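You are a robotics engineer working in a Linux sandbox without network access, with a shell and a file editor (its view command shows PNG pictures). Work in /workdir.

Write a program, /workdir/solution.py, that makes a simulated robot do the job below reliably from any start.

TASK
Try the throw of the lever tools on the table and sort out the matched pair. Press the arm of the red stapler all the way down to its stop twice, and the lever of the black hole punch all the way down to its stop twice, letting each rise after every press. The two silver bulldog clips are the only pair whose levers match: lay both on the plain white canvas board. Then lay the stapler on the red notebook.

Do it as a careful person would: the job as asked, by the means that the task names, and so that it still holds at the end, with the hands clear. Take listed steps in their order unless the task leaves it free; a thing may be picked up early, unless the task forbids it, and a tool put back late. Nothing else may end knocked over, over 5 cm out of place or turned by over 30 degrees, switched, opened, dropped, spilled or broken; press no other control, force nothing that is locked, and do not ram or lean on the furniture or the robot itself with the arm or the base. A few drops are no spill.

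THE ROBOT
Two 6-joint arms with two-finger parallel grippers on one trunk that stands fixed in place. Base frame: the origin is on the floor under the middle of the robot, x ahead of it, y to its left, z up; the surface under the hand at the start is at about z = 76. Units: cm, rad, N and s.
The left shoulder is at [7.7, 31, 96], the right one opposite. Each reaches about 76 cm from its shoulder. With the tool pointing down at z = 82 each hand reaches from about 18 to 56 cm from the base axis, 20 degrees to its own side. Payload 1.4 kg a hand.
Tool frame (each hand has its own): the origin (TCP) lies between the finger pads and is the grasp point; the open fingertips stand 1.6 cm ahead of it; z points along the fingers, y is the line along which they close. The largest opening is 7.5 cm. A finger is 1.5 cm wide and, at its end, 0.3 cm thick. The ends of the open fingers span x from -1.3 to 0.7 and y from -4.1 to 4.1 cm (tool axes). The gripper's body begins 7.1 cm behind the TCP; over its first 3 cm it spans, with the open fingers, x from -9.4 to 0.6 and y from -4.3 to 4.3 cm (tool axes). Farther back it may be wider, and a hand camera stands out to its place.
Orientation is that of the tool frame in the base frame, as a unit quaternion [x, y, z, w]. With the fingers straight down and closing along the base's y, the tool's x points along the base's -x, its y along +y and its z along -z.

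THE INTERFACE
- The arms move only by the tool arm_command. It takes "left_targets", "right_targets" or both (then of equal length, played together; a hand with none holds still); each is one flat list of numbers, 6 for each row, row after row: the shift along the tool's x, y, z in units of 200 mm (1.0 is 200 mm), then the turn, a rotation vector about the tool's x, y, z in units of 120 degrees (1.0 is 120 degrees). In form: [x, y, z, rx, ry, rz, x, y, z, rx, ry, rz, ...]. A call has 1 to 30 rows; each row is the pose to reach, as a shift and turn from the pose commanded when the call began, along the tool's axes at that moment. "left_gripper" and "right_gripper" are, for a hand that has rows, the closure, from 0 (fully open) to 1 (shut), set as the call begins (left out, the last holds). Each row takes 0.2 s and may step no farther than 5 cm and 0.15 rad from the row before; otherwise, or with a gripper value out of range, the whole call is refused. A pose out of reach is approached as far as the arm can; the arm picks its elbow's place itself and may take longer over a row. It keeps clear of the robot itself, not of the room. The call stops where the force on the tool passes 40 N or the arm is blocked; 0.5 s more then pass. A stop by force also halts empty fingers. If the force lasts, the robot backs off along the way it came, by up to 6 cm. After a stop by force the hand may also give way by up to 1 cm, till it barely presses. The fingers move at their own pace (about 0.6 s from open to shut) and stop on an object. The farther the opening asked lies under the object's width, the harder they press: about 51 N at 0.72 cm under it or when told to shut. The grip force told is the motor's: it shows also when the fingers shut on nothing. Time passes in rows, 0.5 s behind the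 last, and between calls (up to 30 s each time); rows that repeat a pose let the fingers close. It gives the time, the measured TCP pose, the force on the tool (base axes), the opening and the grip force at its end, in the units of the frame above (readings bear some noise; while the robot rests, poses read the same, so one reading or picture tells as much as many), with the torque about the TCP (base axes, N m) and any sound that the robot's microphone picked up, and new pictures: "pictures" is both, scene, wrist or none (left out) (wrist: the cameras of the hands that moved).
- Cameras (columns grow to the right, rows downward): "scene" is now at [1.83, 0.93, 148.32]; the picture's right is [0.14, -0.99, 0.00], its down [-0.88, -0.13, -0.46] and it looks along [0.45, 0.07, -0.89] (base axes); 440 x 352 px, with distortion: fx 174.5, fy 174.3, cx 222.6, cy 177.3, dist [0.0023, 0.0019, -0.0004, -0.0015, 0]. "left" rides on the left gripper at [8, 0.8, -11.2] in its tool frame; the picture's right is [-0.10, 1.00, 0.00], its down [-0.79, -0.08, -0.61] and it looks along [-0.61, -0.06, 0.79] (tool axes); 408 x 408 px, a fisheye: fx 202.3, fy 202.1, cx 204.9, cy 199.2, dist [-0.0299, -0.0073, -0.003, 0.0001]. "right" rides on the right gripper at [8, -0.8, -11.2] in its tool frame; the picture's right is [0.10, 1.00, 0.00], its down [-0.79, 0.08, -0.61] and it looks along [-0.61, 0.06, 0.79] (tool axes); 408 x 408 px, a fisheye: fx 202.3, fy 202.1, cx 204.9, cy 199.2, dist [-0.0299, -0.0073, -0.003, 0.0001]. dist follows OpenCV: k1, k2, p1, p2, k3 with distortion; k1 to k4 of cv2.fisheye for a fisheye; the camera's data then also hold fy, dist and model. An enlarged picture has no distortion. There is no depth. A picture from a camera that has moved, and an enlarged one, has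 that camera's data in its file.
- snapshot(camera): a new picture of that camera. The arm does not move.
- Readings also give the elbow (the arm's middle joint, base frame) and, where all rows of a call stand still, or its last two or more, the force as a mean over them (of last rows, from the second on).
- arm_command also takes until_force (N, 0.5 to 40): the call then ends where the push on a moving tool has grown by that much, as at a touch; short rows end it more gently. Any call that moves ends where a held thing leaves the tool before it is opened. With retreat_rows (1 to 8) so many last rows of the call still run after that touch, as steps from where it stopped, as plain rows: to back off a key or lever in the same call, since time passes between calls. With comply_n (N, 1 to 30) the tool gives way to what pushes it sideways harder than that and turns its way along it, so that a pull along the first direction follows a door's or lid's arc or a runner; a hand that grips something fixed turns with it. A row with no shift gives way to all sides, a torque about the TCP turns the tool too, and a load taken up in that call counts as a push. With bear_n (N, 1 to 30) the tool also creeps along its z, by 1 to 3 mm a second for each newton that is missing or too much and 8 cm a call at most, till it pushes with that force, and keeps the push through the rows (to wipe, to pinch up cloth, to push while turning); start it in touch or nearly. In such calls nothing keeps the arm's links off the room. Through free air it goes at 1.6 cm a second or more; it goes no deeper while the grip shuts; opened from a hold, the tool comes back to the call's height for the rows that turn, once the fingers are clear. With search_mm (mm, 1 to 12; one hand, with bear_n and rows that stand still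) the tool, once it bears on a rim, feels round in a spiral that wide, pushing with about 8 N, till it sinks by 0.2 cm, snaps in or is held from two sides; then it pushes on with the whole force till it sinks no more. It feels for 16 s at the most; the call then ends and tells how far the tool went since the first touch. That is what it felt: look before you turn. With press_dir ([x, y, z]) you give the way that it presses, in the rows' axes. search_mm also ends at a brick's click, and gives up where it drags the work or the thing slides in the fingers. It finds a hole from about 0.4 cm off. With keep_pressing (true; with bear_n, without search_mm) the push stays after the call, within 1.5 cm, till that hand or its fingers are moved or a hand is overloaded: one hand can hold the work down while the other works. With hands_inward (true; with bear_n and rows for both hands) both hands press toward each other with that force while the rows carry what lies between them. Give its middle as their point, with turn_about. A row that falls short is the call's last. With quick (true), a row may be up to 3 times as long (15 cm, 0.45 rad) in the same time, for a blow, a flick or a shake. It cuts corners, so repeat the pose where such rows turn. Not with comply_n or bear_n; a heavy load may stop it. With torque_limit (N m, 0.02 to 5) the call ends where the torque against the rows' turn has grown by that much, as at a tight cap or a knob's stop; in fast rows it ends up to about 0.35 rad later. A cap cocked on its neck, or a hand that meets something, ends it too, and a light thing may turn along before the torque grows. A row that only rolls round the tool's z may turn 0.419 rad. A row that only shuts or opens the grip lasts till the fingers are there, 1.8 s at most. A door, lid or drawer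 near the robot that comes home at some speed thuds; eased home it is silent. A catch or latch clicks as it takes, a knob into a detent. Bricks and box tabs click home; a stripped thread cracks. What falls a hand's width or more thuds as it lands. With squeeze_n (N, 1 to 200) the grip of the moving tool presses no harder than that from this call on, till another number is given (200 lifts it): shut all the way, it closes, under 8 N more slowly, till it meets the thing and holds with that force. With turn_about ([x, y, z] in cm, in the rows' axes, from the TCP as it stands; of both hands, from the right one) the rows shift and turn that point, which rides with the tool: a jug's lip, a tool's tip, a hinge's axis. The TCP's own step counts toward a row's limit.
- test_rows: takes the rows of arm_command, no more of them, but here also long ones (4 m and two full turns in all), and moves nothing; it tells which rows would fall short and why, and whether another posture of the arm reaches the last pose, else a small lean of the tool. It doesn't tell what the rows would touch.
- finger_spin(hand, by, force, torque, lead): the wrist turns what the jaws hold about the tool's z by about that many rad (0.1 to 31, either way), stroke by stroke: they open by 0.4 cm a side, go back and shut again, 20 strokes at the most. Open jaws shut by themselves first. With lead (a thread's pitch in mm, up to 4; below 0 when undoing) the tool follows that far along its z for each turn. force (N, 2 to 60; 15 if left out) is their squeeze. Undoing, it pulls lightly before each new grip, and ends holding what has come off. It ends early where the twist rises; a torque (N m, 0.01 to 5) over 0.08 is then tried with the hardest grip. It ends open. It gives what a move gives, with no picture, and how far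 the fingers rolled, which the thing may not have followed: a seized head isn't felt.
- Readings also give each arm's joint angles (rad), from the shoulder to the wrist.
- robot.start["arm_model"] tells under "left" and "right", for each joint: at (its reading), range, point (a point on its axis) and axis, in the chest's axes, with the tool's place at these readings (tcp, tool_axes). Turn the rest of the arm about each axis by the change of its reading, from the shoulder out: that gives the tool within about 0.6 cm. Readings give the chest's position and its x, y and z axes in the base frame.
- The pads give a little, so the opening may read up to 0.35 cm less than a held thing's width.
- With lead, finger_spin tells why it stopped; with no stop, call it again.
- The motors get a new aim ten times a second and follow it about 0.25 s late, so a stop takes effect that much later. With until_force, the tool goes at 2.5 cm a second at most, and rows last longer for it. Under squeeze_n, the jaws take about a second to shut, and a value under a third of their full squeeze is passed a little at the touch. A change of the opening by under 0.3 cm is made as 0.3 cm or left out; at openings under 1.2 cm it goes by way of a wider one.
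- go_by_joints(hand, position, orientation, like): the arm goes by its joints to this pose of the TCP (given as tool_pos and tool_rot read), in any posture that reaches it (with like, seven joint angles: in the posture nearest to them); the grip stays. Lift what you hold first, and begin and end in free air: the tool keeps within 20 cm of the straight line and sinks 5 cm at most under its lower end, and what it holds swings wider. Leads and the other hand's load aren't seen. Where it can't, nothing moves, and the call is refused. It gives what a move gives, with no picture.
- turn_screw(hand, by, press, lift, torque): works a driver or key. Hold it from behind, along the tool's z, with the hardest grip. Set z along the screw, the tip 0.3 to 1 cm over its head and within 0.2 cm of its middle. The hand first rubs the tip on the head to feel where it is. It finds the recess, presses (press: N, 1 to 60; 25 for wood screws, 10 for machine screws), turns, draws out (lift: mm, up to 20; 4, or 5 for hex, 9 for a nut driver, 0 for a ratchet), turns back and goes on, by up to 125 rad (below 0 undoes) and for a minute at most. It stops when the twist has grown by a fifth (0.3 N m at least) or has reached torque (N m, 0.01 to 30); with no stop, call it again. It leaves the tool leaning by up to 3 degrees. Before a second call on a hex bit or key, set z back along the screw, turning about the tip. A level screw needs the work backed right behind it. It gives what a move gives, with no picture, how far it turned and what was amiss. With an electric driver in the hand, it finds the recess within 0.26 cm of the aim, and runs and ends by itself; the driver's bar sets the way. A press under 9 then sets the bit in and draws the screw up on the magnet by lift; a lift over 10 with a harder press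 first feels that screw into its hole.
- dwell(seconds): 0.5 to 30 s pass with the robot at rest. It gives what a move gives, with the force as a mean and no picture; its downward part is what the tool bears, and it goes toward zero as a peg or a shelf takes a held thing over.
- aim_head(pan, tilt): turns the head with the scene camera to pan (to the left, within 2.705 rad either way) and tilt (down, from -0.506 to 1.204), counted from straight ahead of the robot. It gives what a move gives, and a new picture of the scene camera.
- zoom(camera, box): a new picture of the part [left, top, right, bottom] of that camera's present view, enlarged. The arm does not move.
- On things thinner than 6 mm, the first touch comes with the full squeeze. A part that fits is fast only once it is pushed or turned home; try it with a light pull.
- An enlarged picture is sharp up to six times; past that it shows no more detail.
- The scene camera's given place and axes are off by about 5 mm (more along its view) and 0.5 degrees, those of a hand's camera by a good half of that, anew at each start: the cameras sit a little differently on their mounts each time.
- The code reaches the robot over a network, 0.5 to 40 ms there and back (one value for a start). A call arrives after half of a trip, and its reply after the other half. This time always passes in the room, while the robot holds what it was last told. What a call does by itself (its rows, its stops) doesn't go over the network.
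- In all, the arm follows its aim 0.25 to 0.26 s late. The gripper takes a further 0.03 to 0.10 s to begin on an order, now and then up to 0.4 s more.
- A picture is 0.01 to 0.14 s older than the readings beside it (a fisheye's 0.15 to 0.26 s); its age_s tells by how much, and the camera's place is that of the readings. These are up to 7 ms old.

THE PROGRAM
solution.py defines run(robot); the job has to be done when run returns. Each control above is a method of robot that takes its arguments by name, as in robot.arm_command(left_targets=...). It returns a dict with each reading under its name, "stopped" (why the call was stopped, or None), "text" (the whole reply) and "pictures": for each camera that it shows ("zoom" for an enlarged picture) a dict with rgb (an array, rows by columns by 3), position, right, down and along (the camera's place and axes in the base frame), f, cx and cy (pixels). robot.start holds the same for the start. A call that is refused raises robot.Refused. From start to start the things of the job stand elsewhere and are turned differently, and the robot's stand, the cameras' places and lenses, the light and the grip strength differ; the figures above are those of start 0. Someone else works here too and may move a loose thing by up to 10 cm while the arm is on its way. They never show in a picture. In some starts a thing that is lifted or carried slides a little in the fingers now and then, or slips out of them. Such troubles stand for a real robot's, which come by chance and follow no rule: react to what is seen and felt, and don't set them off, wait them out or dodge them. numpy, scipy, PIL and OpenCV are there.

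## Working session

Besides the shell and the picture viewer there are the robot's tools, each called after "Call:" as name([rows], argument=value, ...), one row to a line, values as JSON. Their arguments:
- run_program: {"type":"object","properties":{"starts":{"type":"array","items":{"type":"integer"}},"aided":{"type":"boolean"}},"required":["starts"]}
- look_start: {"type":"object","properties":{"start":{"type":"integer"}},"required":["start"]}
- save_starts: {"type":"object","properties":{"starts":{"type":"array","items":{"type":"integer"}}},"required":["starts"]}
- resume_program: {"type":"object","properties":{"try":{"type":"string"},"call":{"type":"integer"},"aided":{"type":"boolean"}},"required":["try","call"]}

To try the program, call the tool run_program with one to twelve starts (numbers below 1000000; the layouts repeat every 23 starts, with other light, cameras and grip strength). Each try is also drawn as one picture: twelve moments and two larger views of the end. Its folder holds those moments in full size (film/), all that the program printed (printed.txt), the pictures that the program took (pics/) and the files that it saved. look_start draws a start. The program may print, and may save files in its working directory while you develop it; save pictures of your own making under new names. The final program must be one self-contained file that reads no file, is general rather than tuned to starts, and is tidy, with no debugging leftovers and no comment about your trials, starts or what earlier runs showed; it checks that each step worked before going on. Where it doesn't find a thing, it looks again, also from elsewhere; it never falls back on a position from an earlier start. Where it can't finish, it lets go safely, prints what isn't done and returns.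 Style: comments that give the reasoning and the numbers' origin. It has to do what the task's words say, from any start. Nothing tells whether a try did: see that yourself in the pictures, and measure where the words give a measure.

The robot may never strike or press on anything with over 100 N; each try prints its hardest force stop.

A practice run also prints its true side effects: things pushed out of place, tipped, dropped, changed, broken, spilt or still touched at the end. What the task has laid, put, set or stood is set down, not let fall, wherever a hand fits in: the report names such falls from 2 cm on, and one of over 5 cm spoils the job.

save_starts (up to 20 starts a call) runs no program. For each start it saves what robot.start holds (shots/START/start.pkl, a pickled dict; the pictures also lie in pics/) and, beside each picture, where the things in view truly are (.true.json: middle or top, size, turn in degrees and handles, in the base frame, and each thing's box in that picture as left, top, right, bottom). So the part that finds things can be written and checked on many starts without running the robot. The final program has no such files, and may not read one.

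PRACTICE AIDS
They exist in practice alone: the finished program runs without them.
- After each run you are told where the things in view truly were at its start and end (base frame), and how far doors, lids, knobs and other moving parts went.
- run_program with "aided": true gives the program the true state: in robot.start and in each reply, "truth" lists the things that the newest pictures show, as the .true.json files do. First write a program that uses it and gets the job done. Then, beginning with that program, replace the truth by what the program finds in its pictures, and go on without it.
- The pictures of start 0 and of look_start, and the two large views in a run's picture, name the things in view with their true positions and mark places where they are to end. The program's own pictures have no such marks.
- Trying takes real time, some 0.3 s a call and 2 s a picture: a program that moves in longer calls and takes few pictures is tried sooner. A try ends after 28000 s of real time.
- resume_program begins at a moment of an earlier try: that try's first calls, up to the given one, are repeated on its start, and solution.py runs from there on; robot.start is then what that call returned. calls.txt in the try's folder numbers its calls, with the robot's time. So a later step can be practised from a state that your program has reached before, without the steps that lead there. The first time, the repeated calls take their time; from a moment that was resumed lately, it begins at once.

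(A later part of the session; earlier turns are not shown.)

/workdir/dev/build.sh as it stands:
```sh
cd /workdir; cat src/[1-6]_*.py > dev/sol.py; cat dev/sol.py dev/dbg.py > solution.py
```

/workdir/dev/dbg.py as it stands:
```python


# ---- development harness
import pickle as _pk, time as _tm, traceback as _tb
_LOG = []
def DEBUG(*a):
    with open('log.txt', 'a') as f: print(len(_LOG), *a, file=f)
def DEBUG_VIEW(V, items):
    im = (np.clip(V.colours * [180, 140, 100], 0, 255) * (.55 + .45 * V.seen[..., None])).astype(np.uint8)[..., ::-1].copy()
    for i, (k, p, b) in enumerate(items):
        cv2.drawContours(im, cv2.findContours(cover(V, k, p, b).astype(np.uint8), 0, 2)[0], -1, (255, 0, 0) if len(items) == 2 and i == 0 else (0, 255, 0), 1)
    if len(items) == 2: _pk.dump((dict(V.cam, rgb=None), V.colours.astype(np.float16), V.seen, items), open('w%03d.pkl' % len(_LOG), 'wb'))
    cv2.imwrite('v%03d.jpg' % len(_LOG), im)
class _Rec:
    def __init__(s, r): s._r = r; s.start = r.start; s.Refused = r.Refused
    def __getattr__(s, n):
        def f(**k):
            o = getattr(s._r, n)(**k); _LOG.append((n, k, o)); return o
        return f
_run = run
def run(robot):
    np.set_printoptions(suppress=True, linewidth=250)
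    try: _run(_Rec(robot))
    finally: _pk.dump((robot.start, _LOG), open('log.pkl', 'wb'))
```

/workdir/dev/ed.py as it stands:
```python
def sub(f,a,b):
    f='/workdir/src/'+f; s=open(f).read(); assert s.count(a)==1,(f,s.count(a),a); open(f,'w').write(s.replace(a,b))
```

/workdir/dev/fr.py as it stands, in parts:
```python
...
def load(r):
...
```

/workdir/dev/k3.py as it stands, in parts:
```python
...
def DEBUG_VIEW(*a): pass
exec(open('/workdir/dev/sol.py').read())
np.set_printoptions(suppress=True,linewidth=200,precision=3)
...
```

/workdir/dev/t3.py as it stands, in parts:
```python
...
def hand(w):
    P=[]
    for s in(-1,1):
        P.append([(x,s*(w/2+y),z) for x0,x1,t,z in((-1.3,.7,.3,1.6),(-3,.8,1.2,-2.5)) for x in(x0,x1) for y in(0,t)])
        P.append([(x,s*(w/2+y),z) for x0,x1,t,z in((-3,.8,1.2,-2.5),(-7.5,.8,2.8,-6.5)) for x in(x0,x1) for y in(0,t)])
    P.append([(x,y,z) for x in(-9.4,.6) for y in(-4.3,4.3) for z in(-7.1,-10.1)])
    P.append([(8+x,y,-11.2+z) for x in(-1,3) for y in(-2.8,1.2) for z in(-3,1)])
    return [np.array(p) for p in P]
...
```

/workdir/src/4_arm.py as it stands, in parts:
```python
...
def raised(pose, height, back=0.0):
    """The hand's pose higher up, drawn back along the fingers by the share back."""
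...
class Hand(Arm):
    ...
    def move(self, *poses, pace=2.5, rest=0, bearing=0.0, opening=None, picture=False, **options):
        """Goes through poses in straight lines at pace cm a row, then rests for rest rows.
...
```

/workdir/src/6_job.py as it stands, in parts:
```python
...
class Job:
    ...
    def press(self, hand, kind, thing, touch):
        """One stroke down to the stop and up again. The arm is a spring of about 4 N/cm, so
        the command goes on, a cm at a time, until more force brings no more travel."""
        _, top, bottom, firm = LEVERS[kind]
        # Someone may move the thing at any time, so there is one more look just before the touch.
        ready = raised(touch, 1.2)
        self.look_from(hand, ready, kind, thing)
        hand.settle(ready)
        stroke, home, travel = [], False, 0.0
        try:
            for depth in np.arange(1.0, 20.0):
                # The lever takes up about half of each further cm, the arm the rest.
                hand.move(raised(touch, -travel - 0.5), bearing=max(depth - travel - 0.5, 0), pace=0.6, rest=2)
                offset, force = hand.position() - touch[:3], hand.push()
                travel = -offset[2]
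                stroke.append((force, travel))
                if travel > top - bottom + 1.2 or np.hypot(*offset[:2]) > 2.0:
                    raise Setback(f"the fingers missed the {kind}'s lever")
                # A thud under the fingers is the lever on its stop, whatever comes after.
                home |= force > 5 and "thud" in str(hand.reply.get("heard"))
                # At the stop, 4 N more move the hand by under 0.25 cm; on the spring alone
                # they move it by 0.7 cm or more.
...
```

Call:
run_program(starts=[327,304,301,14], aided=true)

```text
start 327: the program ran to its end; ended at 345 s after 205 calls; force stops 0; side effects: none; picture: runs/034_start327/film.png
truly, at the start (base frame, cm): stapler arm middle [33.2, 12.8, 80.1], turned to -0.0 degrees (shut 0.0, open 9.0); hole punch lever middle [63.6, -18.4, 81.8], turned to -0.0 degrees (shut 0.0, open 16.0); bulldog clip middle [38.2, 0.4, 76.8], turned 100.0 degrees; white canvas board middle [45.4, -12.0, 76.1], turned 130.0 degrees; bulldog clip middle [50.1, -21.9, 76.8], turned -12.0 degrees; stapler middle [33.4, 12.7, 77.6], turned 162.0 degrees; spare journal middle [71.7, 1.4, 76.7], turned 150.0 degrees; clip lever middle [38.0, 1.6, 77.3], turned to -31.0 degrees (shut -31.0, open 30.0); ribbon offcut middle [42.6, 24.4, 76.2], its own corners [[40.1, 24.3, 76.2], [44.5, 23.2, 76.2], [45.0, 24.5, 76.2], [40.7, 25.5, 76.2]], 100% lying open; large peach paint tube middle [52.8, 30.1, 77.4], turned -45.0 degrees; large pink paint tube middle [56.2, 26.1, 77.4], turned -37.0 degrees; white mixing dish middle [36.4, 46.3, 77.7], turned -45.0 degrees; tube cap middle [62.6, 28.4, 77.9], turned 145.0 degrees; hole punch middle [64.3, -17.7, 78.0],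 turned -45.0 degrees
truly, at the end (base frame, cm): stapler arm middle [70.1, 1.1, 81.5], turned to -0.0 degrees (shut 0.0, open 9.0); hole punch lever middle [63.7, -18.4, 81.8], turned to -0.0 degrees (shut 0.0, open 16.0); bulldog clip middle [48.3, -9.6, 77.1], turned 43.0 degrees; white canvas board middle [45.6, -11.9, 76.1], turned 130.0 degrees; bulldog clip middle [43.4, -13.6, 77.1], turned 43.0 degrees; stapler middle [70.3, 1.2, 79.0], turned -149.0 degrees; spare journal middle [71.7, 1.4, 76.7], turned 150.0 degrees; white mixing dish middle [36.4, 46.3, 77.7], turned -45.0 degrees; grey mixing dish middle [31.1, 53.8, 77.7], turned -45.0 degrees; large white paint tube middle [15.0, 52.7, 77.3], turned -46.0 degrees; nozzle cap middle [21.7, 59.2, 78.2], turned -46.0 degrees; large yellow paint tube middle [10.2, 57.4, 77.3], turned -45.0 degrees; nozzle cap middle [16.8, 64.1, 78.2], turned -45.0 degrees; green mixing dish middle [27.9, 64.0, 77.7], turned -45.0 degrees; brown board card middle [44.9, 54.8, 76.1], turned -53.0 degrees; cream board card middle [38.2, 62.9, 76.1], turned -39.0 degrees
truly, parts that move: stapler arm turns from 0 (shut) to 9 (open) degrees: -0 at the start, -0 to 9 on the way, -0 at the end; hole punch lever turns from 0 (shut) to 16 (open) degrees: -0 at the start, -0 to 16 on the way, -0 at the end; clip lever turns from -31 (shut) to 30 (open) degrees: -31 at the start, -31 to -31 on the way, -31 at the end; clip lever turns from -31 (shut) to 30 (open) degrees: -31 at the start, -31 to -31 on the way, -31 at the end; clip lever turns from -31 (shut) to 30 (open) degrees: -31 at the start, -31 to -31 on the way, -31 at the end; clip lever turns from -31 (shut) to 30 (open) degrees: -31 at the start, -31 to -31 on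 the way, -31 at the end; clip lever turns from -31 (shut) to 30 (open) degrees: -31 at the start, -31 to -31 on the way, -31 at the end; clip lever turns from -31 (shut) to 30 (open) degrees: -31 at the start, -31 to -31 on the way, -31 at the end
Done: both levers pressed twice, both clips on the board, the stapler on the notebook.

start 304: the program ran to its end; ended at 341 s after 204 calls; force stops 0; side effects: none; picture: runs/034_start304/film.png
truly, at the start (base frame, cm): stapler arm middle [33.2, 12.8, 80.1], turned to -0.0 degrees (shut 0.0, open 9.0); hole punch lever middle [63.6, -18.4, 81.8], turned to -0.0 degrees (shut 0.0, open 16.0); bulldog clip middle [38.2, 0.4, 76.8], turned 100.0 degrees; white canvas board middle [45.4, -12.0, 76.1], turned 130.0 degrees; bulldog clip middle [50.1, -21.9, 76.8], turned -12.0 degrees; stapler middle [33.4, 12.7, 77.6], turned 162.0 degrees; spare journal middle [71.7, 1.4, 76.7], turned 150.0 degrees; clip lever middle [38.0, 1.6, 77.3], turned to -31.0 degrees (shut -31.0, open 30.0); ribbon offcut middle [42.6, 24.4, 76.2], its own corners [[40.1, 24.3, 76.2], [44.5, 23.2, 76.2], [45.0, 24.5, 76.2], [40.7, 25.5, 76.2]], 100% lying open; large peach paint tube middle [52.8, 30.1, 77.4], turned -45.0 degrees; large pink paint tube middle [56.2, 26.1, 77.4], turned -37.0 degrees; white mixing dish middle [36.4, 46.3, 77.7], turned -45.0 degrees; tube cap middle [62.6, 28.4, 77.9], turned 145.0 degrees; nozzle cap middle [59.4, 36.8, 78.3], turned -45.0 degrees; hole punch middle [64.3, -17.7, 78.0], turned -45.0 degrees
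truly, at the end (base frame, cm): stapler arm middle [71.3, 1.1, 81.5], turned to -0.0 degrees (shut 0.0, open 9.0); hole punch lever middle [63.7, -18.4, 81.8], turned to -0.0 degrees (shut 0.0, open 16.0); bulldog clip middle [47.8, -10.0, 77.1], turned 40.0 degrees; white canvas board middle [45.4, -12.0, 76.1], turned 130.0 degrees; bulldog clip middle [43.1, -13.9, 77.1], turned 40.0 degrees; stapler middle [71.5, 1.2, 79.0], turned -151.0 degrees; spare journal middle [71.7, 1.4, 76.7], turned 150.0 degrees; white mixing dish middle [36.4, 46.3, 77.7], turned -45.0 degrees; grey mixing dish middle [31.1, 53.8, 77.7], turned -45.0 degrees; large white paint tube middle [15.0, 52.7, 77.3], turned -46.0 degrees; nozzle cap middle [21.7, 59.2, 78.2], turned -46.0 degrees; large yellow paint tube middle [10.2, 57.4, 77.3], turned -45.0 degrees; nozzle cap middle [16.8, 64.1, 78.2], turned -45.0 degrees; green mixing dish middle [27.9, 64.0, 77.7], turned -45.0 degrees; brown board card middle [44.9, 54.8, 76.1], turned -53.0 degrees; cream board card middle [38.2, 62.9, 76.1], turned -39.0 degrees
truly, parts that move: stapler arm turns from 0 (shut) to 9 (open) degrees: -0 at the start, -0 to 9 on the way, -0 at the end; hole punch lever turns from 0 (shut) to 16 (open) degrees: -0 at the start, -0 to 16 on the way, -0 at the end; clip lever turns from -31 (shut) to 30 (open) degrees: -31 at the start, -31 to -31 on the way, -31 at the end; clip lever turns from -31 (shut) to 30 (open) degrees: -31 at the start, -31 to -31 on the way, -31 at the end; clip lever turns from -31 (shut) to 30 (open) degrees: -31 at the start, -31 to -31 on the way, -31 at the end; clip lever turns from -31 (shut) to 30 (open) degrees: -31 at the start, -31 to -31 on the way, -31 at the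 end; clip lever turns from -31 (shut) to 30 (open) degrees: -31 at the start, -31 to -31 on the way, -31 at the end; clip lever turns from -31 (shut) to 30 (open) degrees: -31 at the start, -31 to -31 on the way, -31 at the end
Done: both levers pressed twice, both clips on the board, the stapler on the notebook.

start 301: the program ran to its end; ended at 270 s after 164 calls; force stops 0; side effects: none; picture: runs/034_start301/film.png
truly, at the start (base frame, cm): stapler arm middle [44.4, 19.6, 80.1], turned to -0.0 degrees (shut 0.0, open 9.0); hole punch lever middle [46.9, -18.0, 81.8], turned to -0.0 degrees (shut 0.0, open 16.0); bulldog clip middle [31.9, 21.4, 76.8], turned -38.0 degrees; white canvas board middle [47.7, -4.8, 76.2], turned -86.0 degrees; bulldog clip middle [39.5, 3.9, 76.8], turned 162.0 degrees; stapler middle [44.4, 19.7, 77.6], turned -90.0 degrees; spare journal middle [66.8, -3.1, 76.7], turned 178.0 degrees; clip lever middle [38.4, 4.2, 77.3], turned to -31.0 degrees (shut -31.0, open 30.0); hole punch middle [48.0, -18.0, 78.0], turned -90.0 degrees; clip lever middle [32.8, 20.6, 77.3], turned to -31.0 degrees (shut -31.0, open 30.0)
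truly, at the end (base frame, cm): stapler arm middle [66.3, -0.8, 81.5], turned to -0.0 degrees (shut 0.0, open 9.0); hole punch lever middle [46.9, -18.0, 81.8], turned to -0.0 degrees (shut 0.0, open 16.0); bulldog clip middle [51.6, -4.8, 77.2], turned 5.0 degrees; white canvas board middle [47.6, -4.7, 76.2], turned -85.0 degrees; bulldog clip middle [44.3, -4.8, 77.1], turned -174.0 degrees; stapler middle [66.2, -0.7, 79.0], turned -49.0 degrees; spare journal middle [66.8, -3.1, 76.7], turned 178.0 degrees; hole punch middle [48.0, -18.0, 78.0], turned -90.0 degrees
truly, parts that move: stapler arm turns from 0 (shut) to 9 (open) degrees: -0 at the start, -0 to 9 on the way, -0 at the end; hole punch lever turns from 0 (shut) to 16 (open) degrees: -0 at the start, -0 to 16 on the way, -0 at the end; clip lever turns from -31 (shut) to 30 (open) degrees: -31 at the start, -31 to -31 on the way, -31 at the end; clip lever turns from -31 (shut) to 30 (open) degrees: -31 at the start, -31 to -31 on the way, -31 at the end; clip lever turns from -31 (shut) to 30 (open) degrees: -31 at the start, -31 to -31 on the way, -31 at the end; wide flat brush bristles turns from -45 (shut) to 45 (open) degrees: 0.1 at the start, 0.1 to 0.1 on the way, 0.1 at the end; lime-banded brush bristles turns from -45 (shut) to 45 (open) degrees: 0.1 at the start, 0.1 to 0.1 on the way, 0.1 at the end; clip lever turns from -31 (shut) to 30 (open) degrees: -31 at the start, -31 to -31 on the way, -31 at the end
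Done: both levers pressed twice, both clips on the board, the stapler on the notebook.

start 14: the program ran to its end; ended at 258 s after 155 calls; force stops 0; side effects: none; picture: runs/034_start14/film.png
truly, at the start (base frame, cm): stapler arm middle [41.3, 15.4, 80.2], turned to -0.0 degrees (shut 0.0, open 9.0); hole punch lever middle [41.9, -23.0, 81.8], turned to -0.0 degrees (shut 0.0, open 16.0); bulldog clip middle [28.4, 4.5, 76.8], turned -56.0 degrees; white canvas board middle [42.0, -7.0, 76.2], turned -124.0 degrees; bulldog clip middle [25.9, -5.1, 76.8], turned -31.0 degrees; stapler middle [41.2, 15.5, 77.7], turned -19.0 degrees; spare journal middle [63.7, -14.0, 76.7], turned -170.0 degrees; clip lever middle [26.9, -5.7, 77.3], turned to -31.0 degrees (shut -31.0, open 30.0); clip lever middle [29.1, 3.5, 77.3], turned to -31.0 degrees (shut -31.0, open 30.0); hole punch middle [43.0, -23.0, 78.0], turned -90.0 degrees; wide flat brush middle [59.7, -29.1, 76.7], turned 0.0 degrees; large white paint tube middle [57.8, 61.6, 77.3], turned -91.0 degrees; ribbon offcut middle [57.3, 22.1, 76.2], its own corners [[55.5, 23.8, 76.2], [57.8, 19.9, 76.2], [59.1, 20.5, 76.2], [56.8, 24.3, 76.2]], 100% lying open
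truly, at the end (base frame, cm): stapler arm middle [61.6, -12.8, 81.5], turned to -0.0 degrees (shut 0.0, open 9.0); hole punch lever middle [41.9, -23.0, 81.8], turned to -0.0 degrees (shut 0.0, open 16.0); bulldog clip middle [39.8, -5.6, 77.2], turned -33.0 degrees; white canvas board middle [41.9, -7.1, 76.2], turned -124.0 degrees; bulldog clip middle [46.0, -8.5, 77.2], turned -34.0 degrees; stapler middle [61.5, -12.7, 79.0], turned -51.0 degrees; spare journal middle [63.7, -14.0, 76.7], turned -170.0 degrees; hole punch middle [43.0, -23.0, 78.0], turned -90.0 degrees; ribbon offcut middle [57.3, 22.1, 76.2], its own corners [[55.5, 23.8, 76.2], [57.8, 19.9, 76.2], [59.1, 20.5, 76.2], [56.8, 24.3, 76.2]], 100% lying open; large white paint tube middle [57.8, 61.6, 77.3], turned -91.0 degrees; clip lever middle [40.8, -6.2, 77.6], turned to -31.0 degrees (shut -31.0, open 30.0); wide flat brush middle [59.7, -29.1, 76.7], turned 0.0 degrees; clip lever middle [47.0, -9.1, 77.7], turned to -31.0 degrees (shut -31.0, open 30.0)
truly, parts that move: stapler arm turns from 0 (shut) to 9 (open) degrees: -0 at the start, -0 to 9 on the way, -0 at the end; hole punch lever turns from 0 (shut) to 16 (open) degrees: -0 at the start, -0 to 16 on the way, -0 at the end; clip lever turns from -31 (shut) to 30 (open) degrees: -31 at the start, -31 to -31 on the way, -31 at the end; clip lever turns from -31 (shut) to 30 (open) degrees: -31 at the start, -31 to -31 on the way, -31 at the end; wide flat brush bristles turns from -45 (shut) to 45 (open) degrees: 0.1 at the start, 0.1 to 0.1 on the way, 0.1 at the end; clip lever turns from -31 (shut) to 30 (open) degrees: -31 at the start, -31 to -31 on the way, -31 at the end; clip lever turns from -31 (shut) to 30 (open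) degrees: -31 at the start, -31 to -31 on the way, -31 at the end; clip lever turns from -31 (shut) to 30 (open) degrees: -31 at the start, -31 to -31 on the way, -31 at the end
Done: both levers pressed twice, both clips on the board, the stapler on the notebook.
```

```bash
cd /workdir && python dev/s.py '034_*' | cut -c1-300; for r in 327 304 301; do echo == $r; awk '/press plan/{n++} n==2' runs/034_start$r/log.txt | grep -E " move | stroke |press plan" | sed -e 's/\[\]$//' | cut -c1-200 | head -22 | tail -19; done
```

```text
034_start14 st0.88 st0.88 P16N/1.8t st0.87 st0.89 P16N/1.8t ho0.89 ho0.88 P27N/2.2t ho0.91 ho0.89 P24N/2.0t 
   70:cl c1.3r t0.15 cl0.73 cl0.65 w4.97 bo0.95 
   97:cl c1.5r t0 cl0.66 cl0.63 w5.0 bo0.81 
   128:st c6.4l t0.87 st0.58 st0.51(0.4) w3.53 no0.77
034_start301 st0.85 st0.85 P16N/1.6t st0.83 st0.86 P16N/1.7t ho0.82 ho0.79 P26N/2.3t ho0.81 ho0.79 P24N/2.2t 
   78:cl c1.4r t0.3 cl0.75 cl0.72 w4.98 bo0.9 
   108:cl c3.4l t0.6 cl0.7 cl0.69 w4.37 bo0.64 
   138:st c6.6l t0.87 st0.66 st0.58 w3.53 no0.77(0.5)
034_start304 st0.88 st0.88 P16N/2.0t st0.88 st0.89 P16N/2.0t ho0.75(0.4) ho0.69 P24N/2.9t ho0.73 ho0.69 P23N/2.9t 
   91:cl c1.7r t0.45 cl0.71 cl0.68 w4.37 bo0.93 
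   118:cl c2.5r t0.15 cl0.66 cl0.66 w4.99 bo0.89 
   146:st c4.9l t0 st0.82 st0.86 w3.52 
   177:st c5.0r t0.87 st0.63(0.8) st0.58(1.0) w3.43 no0.7
034_start327 st0.87 st0.88 P17N/1.8t st0.87 st0.87 P18N/1.7t ho0.77 ho0.72 P25N/3.0t ho0.77 ho0.73 P23N/2.9t 
   89:cl c1.7r t0.45 cl0.71 cl0.72 w4.68 bo0.91 
   117:cl c2.5r t0.15 cl0.65 cl0.63 w4.97 bo0.89 
   146:st c4.9l t0 st0.85 st0.86 w3.46 
   175:st c5.0r t0.87 st0.65 st0.63 w3.46 no0.76(0.4)
== 327
43 move right 95.1 [ 60.4  -19.44  86.04  -0.52   0.52   0.  ] err [ 0.01 -0.24  0.12] F [-2.6, 0.3, 0.4] w 0.0 None  
44 move right 97.3 [ 60.4  -19.44  86.04  -0.52   0.52   0.  ] err [-0.02 -0.15 -0.11] F [5.1, 2.1, 0.8] w 0.0 None  
45 move right 98.8 [ 60.4  -19.44  84.34  -0.52   0.52   0.5 ] err [-0.01 -0.02  0.19] F [-3.1, -0.2, 3.2] w 0.0 None  
46 move right 100.2 [ 60.4  -19.44  84.03  -0.52   0.52   1.19] err [-0.07 -0.08  0.14] F [-1.7, -1.0, 3.4] w 0.0 None  
47 move right 101.5 [ 60.4  -19.44  83.67  -0.52   0.52   1.83] err [-0.14 -0.08  0.36] F [-1.6, -0.6, 5.4] w 0.0 None  
48 move right 102.8 [ 60.4  -19.44  83.53  -0.52   0.52   2.69] err [-0.22 -0.14  0.21] F [-6.6, -1.8, 6.0] w 0.0 None  
49 move right 104.2 [ 60.4  -19.44  83.24  -0.52   0.52   3.4 ] err [-0.3  -0.15  0.29] F [-3.4, -1.1, 8.3] w 0.0 None  
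50 move right 105.5 [ 60.4  -19.44  83.03  -0.52   0.52   4.19] err [-0.38 -0.18  0.11] F [-0.6, 0.2, 9.5] w 0.0 None  
51 move right 106.9 [ 60.4  -19.44  82.64  -0.52   0.52   4.8 ] err [-0.48 -0.21  0.22] F [-1.5, -0.1, 10.3] w 0.0 None  
52 move right 108.2 [ 60.4  -19.44  82.36  -0.52   0.52   5.52] err [-0.52 -0.29  0.09] F [-3.5, -0.1, 11.9] w 0.0 None thud 
53 move right 109.6 [ 60.4  -19.44  81.95  -0.52   0.52   6.12] err [-0.57 -0.24  0.37] F [0.5, -0.1, 14.7] w 0.0 None  
54 move right 110.9 [ 60.4  -19.44  81.82  -0.52   0.52   6.99] err [-0.57 -0.26  0.45] F [-4.4, -0.8, 15.3] w 0.0 None  
55 move right 112.2 [ 60.4  -19.44  81.77  -0.52   0.52   7.93] err [-0.59 -0.24  0.46] F [-0.8, -0.4, 18.2] w 0.0 None  
56 move right 113.6 [ 60.4  -19.44  81.73  -0.52   0.52   8.89] err [-0.63 -0.27  0.47] F [-0.4, -0.8, 19.1] w 0.0 None  
57 move right 114.9 [ 60.4  -19.44  81.7   -0.52   0.52   9.86] err [-0.68 -0.27  0.46] F [-2.2, -0.3, 22.0] w 0.0 None  
58 move right 116.3 [ 60.4  -19.44  81.66  -0.52   0.52  10.83] err [-0.77 -0.32  0.37] F [-3.7, -0.2, 22.5] w 0.0 None  
59 move right 117.6 [ 60.4  -19.44  81.53  -0.52   0.52  11.7 ] err [-0.91 -0.32  0.32] F [-0.9, -0.3, 25.1] w 0.0 None  
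59 stroke [[2.86, 0.31], [3.83, 0.67], [5.39, 0.81], [5.84, 1.1], [8.32, 1.31], [9.49, 1.7], [11.13, 1.98], [11.85, 2.38], [15.12, 2.51], [16.17, 2.57], [18.01, 2.61], [20.04, 2.64], [21.3, 2.67], [22
60 move right 120.7 [ 60.4  -19.44  85.84  -0.52   0.52   0.  ] err [-0.22 -0.04 -0.66] F [0.6, -0.8, -2.3] w 0.0 None  
== 304
44 move right 94.3 [ 60.49 -19.67  86.04  -0.51   0.52   0.  ] err [-0.14 -0.07 -0.09] F [-2.1, 0.2, 0.7] w 0.0 None  
45 move right 96.7 [ 60.49 -19.67  86.04  -0.51   0.52   0.  ] err [ 0.04 -0.05 -0.02] F [-6.6, -1.9, -1.0] w 0.0 None  
46 move right 98.3 [ 60.49 -19.67  84.34  -0.51   0.52   0.5 ] err [ 0.09 -0.01  0.2 ] F [-3.0, 0.1, 3.5] w 0.0 None  
47 move right 99.6 [ 60.49 -19.67  84.04  -0.51   0.52   1.2 ] err [-0.06 -0.15  0.01] F [0.6, 0.7, 5.4] w 0.0 None  
48 move right 101.0 [ 60.49 -19.67  83.55  -0.51   0.52   1.71] err [-0.08 -0.17  0.4 ] F [-0.2, 1.0, 6.3] w 0.0 None  
49 move right 102.3 [ 60.49 -19.67  83.45  -0.51   0.52   2.61] err [-0.15 -0.17  0.31] F [0.8, 1.5, 7.5] w 0.0 None  
50 move right 103.6 [ 60.49 -19.67  83.26  -0.51   0.52   3.42] err [-0.27 -0.23  0.01] F [-0.2, 0.4, 7.3] w 0.0 None  
51 move right 105.0 [ 60.49 -19.67  82.77  -0.51   0.52   3.93] err [-0.31 -0.27  0.32] F [-2.6, -1.4, 9.4] w 0.0 None  
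52 move right 106.3 [ 60.49 -19.67  82.59  -0.51   0.52   4.75] err [-0.39 -0.29  0.11] F [-2.7, -0.6, 11.1] w 0.0 None  
53 move right 107.7 [ 60.49 -19.67  82.2   -0.51   0.52   5.36] err [-0.45 -0.33  0.23] F [-0.1, 0.0, 12.6] w 0.0 None thud 
54 move right 109.0 [ 60.49 -19.67  81.93  -0.51   0.52   6.1 ] err [-0.48 -0.29  0.45] F [-1.7, -0.5, 14.7] w 0.0 None  
55 move right 110.4 [ 60.49 -19.67  81.88  -0.51   0.52   7.05] err [-0.52 -0.28  0.45] F [1.3, 1.6, 16.5] w 0.0 None  
56 move right 111.7 [ 60.49 -19.67  81.83  -0.51   0.52   8.  ] err [-0.53 -0.32  0.46] F [-4.1, -0.9, 18.0] w 0.0 None  
57 move right 113.1 [ 60.49 -19.67  81.79  -0.51   0.52   8.96] err [-0.56 -0.31  0.41] F [-7.2, -1.3, 18.3] w 0.0 None  
58 move right 114.4 [ 60.49 -19.67  81.7   -0.51   0.52   9.87] err [-0.63 -0.29  0.44] F [-1.2, 0.5, 21.0] w 0.0 None  
59 move right 115.8 [ 60.49 -19.67  81.64  -0.51   0.52  10.81] err [-0.66 -0.3   0.46] F [-5.7, -1.5, 22.6] w 0.0 None  
60 move right 117.1 [ 60.49 -19.67  81.61  -0.51   0.52  11.77] err [-0.85 -0.34  0.29] F [-3.7, -1.2, 24.0] w 0.0 None  
60 stroke [[3.13, 0.3], [5.13, 0.79], [6.08, 0.89], [6.63, 1.08], [8.47, 1.57], [10.07, 1.75], [10.92, 2.14], [13.02, 2.4], [14.2, 2.45], [16.78, 2.5], [17.36, 2.54], [20.09, 2.63], [21.7, 2.69], [22.
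61 move right 120.2 [ 60.49 -19.67  85.84  -0.51   0.52   0.  ] err [ 0.09 -0.09 -0.08] F [7.1, 1.7, -0.5] w 0.0 None  
== 301
47 move right 88.9 [ 44.47 -17.3   85.9   -1.57   0.     0.  ] err [-0.01 -0.03  0.12] F [0.3, -1.6, 2.1] w 0.0 None  
48 move right 92.0 [ 44.47 -17.3   84.2   -1.57   0.     0.5 ] err [-0.4  -0.08  0.21] F [-0.3, 0.1, 5.0] w 0.0 None  
49 move right 93.3 [ 44.47 -17.3   83.91  -1.57   0.     1.21] err [-0.61 -0.07  0.01] F [0.3, -0.3, 7.1] w 0.0 None  
50 move right 94.6 [ 44.47 -17.3   83.41  -1.57   0.     1.71] err [-0.77 -0.05  0.04] F [-0.1, -0.9, 9.2] w 0.0 None  
51 move right 95.9 [ 44.47 -17.3   82.95  -1.57   0.     2.25] err [-0.88 -0.12 -0.01] F [-1.5, -1.3, 11.6] w 0.0 None  
52 move right 97.3 [ 44.47 -17.3   82.44  -1.57   0.     2.74] err [-1.   -0.14  0.15] F [-0.6, -0.3, 15.2] w 0.0 None thud 
53 move right 98.6 [ 44.47 -17.3   82.08  -1.57   0.     3.38] err [-1.02 -0.13  0.46] F [-2.8, -1.0, 17.9] w 0.0 None  
54 move right 99.9 [ 44.47 -17.3   82.04  -1.57   0.     4.34] err [-0.99 -0.24  0.46] F [-1.2, -0.6, 22.7] w 0.0 None  
55 move right 101.2 [ 44.47 -17.3   82.    -1.57   0.     5.3 ] err [-1.03 -0.14  0.43] F [-3.3, -0.6, 25.6] w 0.0 None  
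55 stroke [[6.0, 0.29], [7.37, 0.79], [9.35, 1.25], [11.51, 1.76], [14.88, 2.12], [18.72, 2.16], [22.87, 2.2], [25.99, 2.26]]
56 move right 103.4 [ 44.47 -17.3   85.7   -1.57   0.     0.  ] err [-0.09  0.06 -0.31] F [-0.7, -0.3, -2.4] w 0.0 None  
57 move right 104.3 [ 44.47 -17.3   89.7   -1.57   0.     0.  ] err [-0.02  0.05 -0.23] F [2.0, 0.5, -2.4] w 0.0 None  
58 move right 105.4 [ 44.47 -17.3   89.2   -1.57   0.     0.  ] err [-0.09  0.07 -0.35] F [2.8, -0.2, -0.1] w 0.0 None  
59 move right 108.2 [ 44.47 -17.3   85.9   -1.57   0.     0.  ] err [-0.03  0.    0.31] F [0.2, 0.4, 1.5] w 0.0 None  
60 move right 110.5 [ 44.47 -17.3   85.9   -1.57   0.     0.  ] err [-0.13 -0.03 -0.24] F [-4.3, 0.2, 0.4] w 0.0 None  
61 move right 111.4 [ 44.47 -17.3   85.9   -1.57   0.     0.  ] err [ 0.18  0.02 -0.02] F [-0.6, -1.3, -1.6] w 0.0 None  
62 move right 112.9 [ 44.47 -17.3   84.2   -1.57   0.     0.5 ] err [ 0.04 -0.09  0.32] F [0.4, 0.1, 4.1] w 0.0 None  
63 move right 114.2 [ 44.47 -17.3   84.02  -1.57   0.     1.32] err [-0.13 -0.14  0.12] F [-1.8, 0.4, 6.0] w 0.0 None  
64 move right 115.6 [ 44.47 -17.3   83.64  -1.57   0.     1.94] err [-0.35 -0.15 -0.06] F [-3.3, -0.5, 7.5] w 0.0 None  
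```

```bash
cd /workdir && cat > dev/k4.py <<'EOF'
# lateral drift in strokes
import sys,re,glob,numpy as np
for d in [x for a in sys.argv[1:] for x in sorted(glob.glob('/workdir/runs/'+a))]:
    o=[];E=[];A=[]
    for l in open(d+'/log.txt'):
        n,k,*r=l.split(' ',2)
        if k=='move':
            e=np.array(re.search(r'err \[(.*?)\]',l)[1].split(),float); E.append(e)
        if k=='stroke':
            m=len(eval(r[0])); o.append('(%.1f,%.1f>%.1f,%.1f)'%(*E[-m][:2],*E[-1][:2]))
    print(d.split('/')[-1],len(E),*o)
EOF
python dev/k4.py '034_*' '031_*' '030_*'; awk '/press plan/{n++} n==2' runs/030_start301/log.txt | grep -E " move | stroke |press plan" | sed -e 's/\[\]$//' | cut -c1-200 | head -14
```

```text
034_start14 120 (-0.4,0.3>-0.6,0.5) (-0.6,0.3>-0.8,0.3) (-0.1,0.1>-0.8,0.0) (-0.0,-0.1>-0.6,0.0)
034_start301 129 (0.4,0.1>0.4,0.3) (0.1,0.2>0.1,0.4) (-0.4,-0.1>-1.0,-0.1) (0.0,-0.1>-0.7,-0.2)
034_start304 163 (-0.1,0.1>0.0,-0.0) (-0.0,0.1>0.1,-0.1) (0.1,-0.0>-0.8,-0.3) (0.0,0.0>-1.0,-0.3)
034_start327 164 (-0.1,-0.0>0.0,-0.1) (-0.0,-0.0>0.0,-0.1) (-0.0,-0.0>-0.9,-0.3) (0.1,-0.1>-0.8,-0.3)
031_start11 126 (-0.2,-0.1>-0.2,-0.1) (0.0,-0.1>-0.1,-0.3) (0.0,-0.1>-0.5,-0.1) (-0.1,-0.1>-0.6,-0.1)
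031_start14 131 (-0.1,0.0>-0.3,0.0) (-0.1,0.1>-0.4,0.1) (-0.0,-0.1>-0.5,-0.3) (0.0,0.1>-0.5,-0.0)
031_start215 138 (-0.1,0.0>-0.3,-0.0) (-0.2,0.1>-0.4,0.1) (-0.0,-0.1>-0.5,-0.1) (0.1,0.1>-0.4,0.0)
031_start31 121 (-0.2,-0.0>-0.3,0.1) (-0.1,-0.0>-0.2,-0.0) (-0.2,-0.0>-0.6,-0.1) (0.2,0.0>-0.4,-0.0)
030_start301 123 (0.0,0.1>0.1,0.3) (0.1,0.1>0.1,0.2) (-0.0,-0.2>-0.6,-0.1) (0.1,-0.1>-0.5,-0.1)
030_start304 153 (0.1,-0.0>0.4,-0.1) (0.3,0.1>0.5,-0.1) (0.2,-0.1>0.5,-0.3) (0.4,-0.1>0.2,-0.4)
40 press plan right 1.5707963267948966 0.0
41 move right 76.3 [ 44.47 -17.8   89.7    1.57   0.  ] err [-0.28  0.55  0.4 ] F [-7.3, -3.9, -2.4] w 0.0 None  
42 move right 77.4 [ 44.47 -17.8   89.2    1.57   0.  ] err [-0.21  0.54  0.39] F [0.9, 0.6, 2.0] w 0.0 None  
43 move right 80.1 [ 44.47 -17.8   85.9    1.57   0.  ] err [-0.01 -0.17 -0.01] F [-0.5, 0.5, 0.9] w 0.0 None  
44 move right 81.8 [ 44.47 -17.8   83.7    1.57   0.  ] err [-0.01 -0.19  0.68] F [0.4, 0.2, 6.3] w 0.0 None  
45 move right 83.1 [ 44.47 -17.8   82.7    1.57   0.  ] err [-0.09 -0.2   1.41] F [-0.4, 1.7, 6.4] w 0.0 None  
46 move right 84.5 [ 44.47 -17.8   81.7    1.57   0.  ] err [-0.28 -0.19  1.93] F [-1.6, 0.3, 9.5] w 0.0 None  
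47 move right 85.8 [ 44.47 -17.8   80.7    1.57   0.  ] err [-0.43 -0.16  2.39] F [-2.2, 1.1, 12.3] w 0.0 None  
48 move right 87.1 [ 44.47 -17.8   79.7    1.57   0.  ] err [-0.55 -0.16  2.95] F [-2.6, 1.6, 14.9] w 0.0 None thud 
49 move right 88.4 [ 44.47 -17.8   78.7    1.57   0.  ] err [-0.55 -0.14  3.91] F [-1.2, 1.0, 18.6] w 0.0 None  
50 move right 89.8 [ 44.47 -17.8   77.7    1.57   0.  ] err [-0.56 -0.13  4.89] F [-3.6, 1.3, 24.3] w 0.0 None  
50 stroke [[5.59, 0.32], [7.82, 0.59], [9.72, 1.07], [12.6, 1.61], [14.72, 2.05], [19.79, 2.09], [23.65, 2.11]]
51 move right 92.3 [ 44.47 -17.8   86.7    1.57   0.  ] err [ 0.17 -0.28 -0.19] F [0.0, 0.3, -1.2] w 0.0 None  
52 move right 93.2 [ 44.47 -17.8   89.7    1.57   0.  ] err [ 0.07 -0.28 -0.2 ] F [-4.4, -1.1, -2.3] w 0.0 None  
```

```bash
cd /workdir && for r in 034_start14 031_start14; do awk '/press plan/{n++} n==1' runs/$r/log.txt | grep -E " move | stroke |press plan|register" | sed -e 's/\[\]$//' | cut -c1-170 | head -24; done; python - <<'EOF'
import pickle,numpy as np
st,L=pickle.load(open('/workdir/runs/034_start14/log.pkl','rb'))
for i,(n,k,o) in enumerate(L[13:30],14):
    if n=='arm_command': print(i,o['left_joint angles'],o['left_ft_force'],len(k.get('left_targets',[]))//6)
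EOF
```

```text
13 press plan left 1.5707963267948966 0.0
14 move left 41.4 [36.37 16.23 88.5   1.26  0.    0.  ] err [-0.18 -0.12  0.05] F [-6.1, 2.9, -1.5] w 0.0 None  
15 move left 42.5 [36.37 16.23 87.75  1.26  0.    0.  ] err [-0.04 -0.24  0.05] F [-0.2, 1.2, 1.1] w 0.0 None  
15 register left [0.25 0.01 0.06 0.09 0.35 0.08]
16 move left 45.4 [36.37 16.23 84.45  1.26  0.    0.  ] err [0.02 0.14 0.23] F [-0.1, -1.0, 1.4] w 0.0 None  
16 register left [-0.05 -0.17 -0.02  0.03 -0.   -0.24]
17 move left 47.8 [36.37 16.23 84.45  1.26  0.    0.  ] err [ 0.02 -0.02 -0.03] F [0.1, -0.5, 1.9] w 0.0 None  
18 move left 49.3 [36.37 16.23 82.75  1.26  0.    0.5 ] err [-0.37  0.33 -0.32] F [-1.2, 1.6, 3.8] w 0.0 None  
19 move left 50.7 [36.37 16.23 81.93  1.26  0.    0.68] err [-0.49  0.38 -0.14] F [0.2, 0.5, 6.0] w 0.0 None  
20 move left 52.0 [36.37 16.23 81.29  1.26  0.    1.04] err [-0.57  0.42  0.24] F [-3.4, 0.8, 11.2] w 0.0 None thud 
21 move left 53.3 [36.37 16.23 81.03  1.26  0.    1.78] err [-0.58  0.45  0.4 ] F [-3.1, 1.0, 16.0] w 0.0 None  
21 stroke [[3.68, 0.82], [5.74, 1.46], [11.4, 1.72], [15.76, 1.82]]
22 move left 55.1 [36.37 16.23 84.25  1.26  0.    0.  ] err [-0.13  0.15 -0.27] F [0.0, 0.8, -1.5] w 0.0 None  
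23 move left 56.0 [36.37 16.23 88.5   1.26  0.    0.  ] err [ 0.08  0.08 -0.3 ] F [-0.1, 1.0, -2.2] w 0.0 None  
24 move left 57.1 [36.37 16.23 87.75  1.26  0.    0.  ] err [ 0.22  0.05 -0.27] F [-0.1, 0.4, 1.6] w 0.0 None  
24 register left [ 0.06  0.16  0.02 -0.13 -0.    0.21]
25 move left 60.1 [36.37 16.23 84.45  1.26  0.    0.  ] err [-0.17  0.15  0.04] F [0.0, 0.6, 0.9] w 0.0 None  
25 register left [ 0.08 -0.03  0.02 -0.    0.05  0.03]
26 move left 63.2 [36.37 16.23 82.75  1.26  0.    0.5 ] err [-0.59  0.29 -0.16] F [-2.3, 1.8, 3.9] w 0.0 None  
27 move left 64.5 [36.37 16.23 82.09  1.26  0.    0.84] err [-0.71  0.34 -0.22] F [-0.8, 0.9, 4.9] w 0.0 None  
28 move left 65.9 [36.37 16.23 81.37  1.26  0.    1.12] err [-0.76  0.33  0.12] F [1.0, 0.6, 12.4] w 0.0 None thud 
29 move left 67.2 [36.37 16.23 80.99  1.26  0.    1.74] err [-0.8   0.34  0.45] F [0.9, 0.7, 15.5] w 0.0 None  
29 stroke [[3.3, 0.66], [5.41, 1.38], [10.85, 1.76], [15.69, 1.81]]
30 move left 68.9 [36.37 16.23 84.25  1.26  0.    0.  ] err [-0.12  0.02 -0.05] F [-0.5, -0.1, -2.6] w 0.0 None  
13 press plan left 1.5707963267948966 0.0
14 move left 40.5 [36.37 16.23 88.5   1.26  0.  ] err [-0.38 -0.18  0.33] F [-4.2, 2.3, -0.4] w 0.0 None  
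15 move left 41.7 [36.37 16.23 87.75  1.26  0.  ] err [-0.2  -0.39  0.41] F [0.3, -0.3, 2.6] w 0.0 None  
15 register left [0.26 0.01 0.02 0.07 0.45 0.08]
16 move left 44.6 [36.37 16.23 84.45  1.26  0.  ] err [0.03 0.14 0.2 ] F [-0.7, -0.6, 0.7] w 0.0 None  
16 register left [-0.   -0.21 -0.01  0.03 -0.01 -0.23]
17 move left 47.0 [36.37 16.23 84.45  1.26  0.  ] err [ 0.07 -0.06 -0.03] F [-0.3, -0.4, 2.1] w 0.0 None  
18 move left 48.7 [36.37 16.23 82.25  1.26  0.  ] err [-0.12  0.02  0.24] F [-1.5, 0.5, 3.3] w 0.0 None  
19 move left 50.1 [36.37 16.23 81.25  1.26  0.  ] err [-0.31  0.06  0.41] F [-0.7, 0.2, 5.7] w 0.0 None thud 
20 move left 51.4 [36.37 16.23 80.25  1.26  0.  ] err [-0.31  0.07  1.26] F [-2.9, 1.7, 12.9] w 0.0 None  
21 move left 52.7 [36.37 16.23 79.25  1.26  0.  ] err [-0.35  0.    2.18] F [-4.0, 2.9, 17.7] w 0.0 None  
21 stroke [[4.25, 0.76], [6.7, 1.59], [12.96, 1.74], [17.92, 1.82]]
22 move left 54.9 [36.37 16.23 85.25  1.26  0.  ] err [-0.07 -0.06 -0.24] F [0.1, 0.1, -2.0] w 0.0 None  
23 move left 55.8 [36.37 16.23 88.5   1.26  0.  ] err [ 0.07 -0.1  -0.32] F [0.7, -0.5, -1.9] w 0.0 None  
24 move left 56.9 [36.37 16.23 87.75  1.26  0.  ] err [ 0.19 -0.08 -0.31] F [-0.9, 0.7, 1.2] w 0.0 None  
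24 register left [ 0.05  0.16  0.06 -0.14 -0.03  0.25]
25 move left 59.7 [36.37 16.23 84.45  1.26  0.  ] err [-0.23  0.02 -0.03] F [-1.4, 0.5, 0.1] w 0.0 None  
25 register left [ 0.07 -0.03 -0.    0.06  0.04 -0.  ]
26 move left 62.7 [36.37 16.23 82.25  1.26  0.  ] err [-0.1   0.05  0.51] F [-0.5, 0.4, 3.1] w 0.0 None  
27 move left 64.0 [36.37 16.23 81.25  1.26  0.  ] err [-0.29  0.1   0.59] F [0.9, 0.2, 4.6] w 0.0 None  
28 move left 65.4 [36.37 16.23 80.25  1.26  0.  ] err [-0.37  0.05  1.31] F [0.9, 0.7, 10.6] w 0.0 None thud 
29 move left 66.7 [36.37 16.23 79.25  1.26  0.  ] err [-0.37  0.05  2.22] F [-3.3, 2.0, 15.9] w 0.0 None  
29 stroke [[4.11, 0.49], [5.33, 1.41], [10.76, 1.69], [16.67, 1.78]]
30 move left 68.8 [36.37 16.23 85.25  1.26  0.  ] err [ 0.02 -0.05  0.06] F [-0.3, 0.1, -2.5] w 0.0 None  
14 [0.314, 0.271, 0.0, 1.883, 0.958, 1.599, 1.513] [-6.1, 2.9, -1.5] 13
15 [0.314, 0.286, 0.0, 1.897, 0.929, 1.595, 1.513] [-0.2, 1.2, 1.1] 3
16 [0.302, 0.326, 0.0, 1.981, 0.798, 1.587, 1.504] [-0.1, -1.0, 1.4] 5
17 [0.3, 0.332, 0.0, 1.988, 0.785, 1.587, 1.503] [0.1, -0.5, 1.9] 2
18 [0.297, 0.368, 0.0, 2.026, 0.724, 1.588, 1.494] [-1.2, 1.6, 3.8] 5
19 [0.295, 0.38, 0.0, 2.042, 0.7, 1.59, 1.492] [0.2, 0.5, 6.0] 4
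20 [0.291, 0.387, 0.0, 2.044, 0.695, 1.585, 1.489] [-3.4, 0.8, 11.2] 4
21 [0.29, 0.389, 0.0, 2.044, 0.693, 1.581, 1.487] [-3.1, 1.0, 16.0] 4
22 [0.293, 0.337, 0.0, 2.0, 0.768, 1.578, 1.489] [0.0, 0.8, -1.5] 6
23 [0.293, 0.269, 0.0, 1.908, 0.925, 1.578, 1.491] [-0.1, 1.0, -2.2] 2
24 [0.293, 0.281, 0.0, 1.922, 0.895, 1.578, 1.491] [-0.1, 0.4, 1.6] 3
25 [0.305, 0.333, 0.0, 1.981, 0.803, 1.593, 1.506] [0.0, 0.6, 0.9] 5
26 [0.307, 0.36, 0.0, 2.033, 0.731, 1.597, 1.508] [-2.3, 1.8, 3.9] 6
27 [0.307, 0.375, 0.0, 2.044, 0.71, 1.597, 1.508] [-0.8, 0.9, 4.9] 4
28 [0.309, 0.382, 0.0, 2.051, 0.696, 1.599, 1.508] [1.0, 0.6, 12.4] 4
29 [0.309, 0.382, 0.0, 2.051, 0.696, 1.6, 1.508] [0.9, 0.7, 15.5] 4
30 [0.309, 0.326, 0.0, 2.004, 0.77, 1.592, 1.51] [-0.5, -0.1, -2.6] 6
```

```bash
cd /workdir/dev && cat > /tmp/e2.py <<'EOF'
import sys; sys.path.insert(0,'/workdir/dev')
from ed import sub
sub('6_job.py','''                # The lever takes up about half of each further cm, the arm the rest.
                hand.move(raised(touch, -travel - 0.5), bearing=max(depth - travel - 0.5, 0), pace=0.6, rest=2)
''','''                # What the lever hasn't taken up of the depth so far is held by the arm's joints.
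                bearing = max(depth - 1 - travel, 0)
                hand.move(raised(touch, bearing - depth), bearing=bearing, pace=0.6, rest=2)
''')
sub('6_job.py','''        """One stroke down to the stop and up again. The arm is a spring of about 4 N/cm, so
''','''        """One stroke down to the stop and up again. The arm is a spring of 2 to 7 N/cm, so
''')
EOF
python /tmp/e2.py && cd .. && sh dev/build.sh && sed -n '/def press(self/,/# -- carrying/p' src/6_job.py
```

```text
    def press(self, hand, kind, thing, touch):
        """One stroke down to the stop and up again. The arm is a spring of 2 to 7 N/cm, so
        the command goes on, a cm at a time, until more force brings no more travel."""
        _, top, bottom, firm = LEVERS[kind]
        # Someone may move the thing at any time, so there is one more look just before the touch.
        ready = raised(touch, 1.2)
        self.look_from(hand, ready, kind, thing)
        hand.settle(ready)
        stroke, home, travel = [], False, 0.0
        try:
            for depth in np.arange(1.0, 20.0):
                # What the lever hasn't taken up of the depth so far is held by the arm's joints.
                bearing = max(depth - 1 - travel, 0)
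                hand.move(raised(touch, bearing - depth), bearing=bearing, pace=0.6, rest=2)
                offset, force = hand.position() - touch[:3], hand.push()
                travel = -offset[2]
                stroke.append((force, travel))
                if travel > top - bottom + 1.2 or np.hypot(*offset[:2]) > 2.0:
                    raise Setback(f"the fingers missed the {kind}'s lever")
                # A thud under the fingers is the lever on its stop, whatever comes after.
                home |= force > 5 and "thud" in str(hand.reply.get("heard"))
                # At the stop, 4 N more move the hand by under 0.25 cm; on the spring alone
                # they move it by 0.7 cm or more.
                lighter = [before for push, before in stroke if push < force - 4]
                if force > firm and lighter and travel - lighter[-1] < 0.35:
                    DEBUG("stroke", np.round(stroke, 2).tolist())
                    home |= travel > top - bottom - 1.0
                    break
                if force > 33:
                    break
            if not home:
                raise Setback(f"the {kind}'s lever didn't reach its stop")
        finally:
            self.presses[kind] += int(home)
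            # Slowly up and off the lever, which rises under the fingers.
            hand.move(raised(touch, 1.0), pace=1.2, rest=2)

    # -- carrying
```

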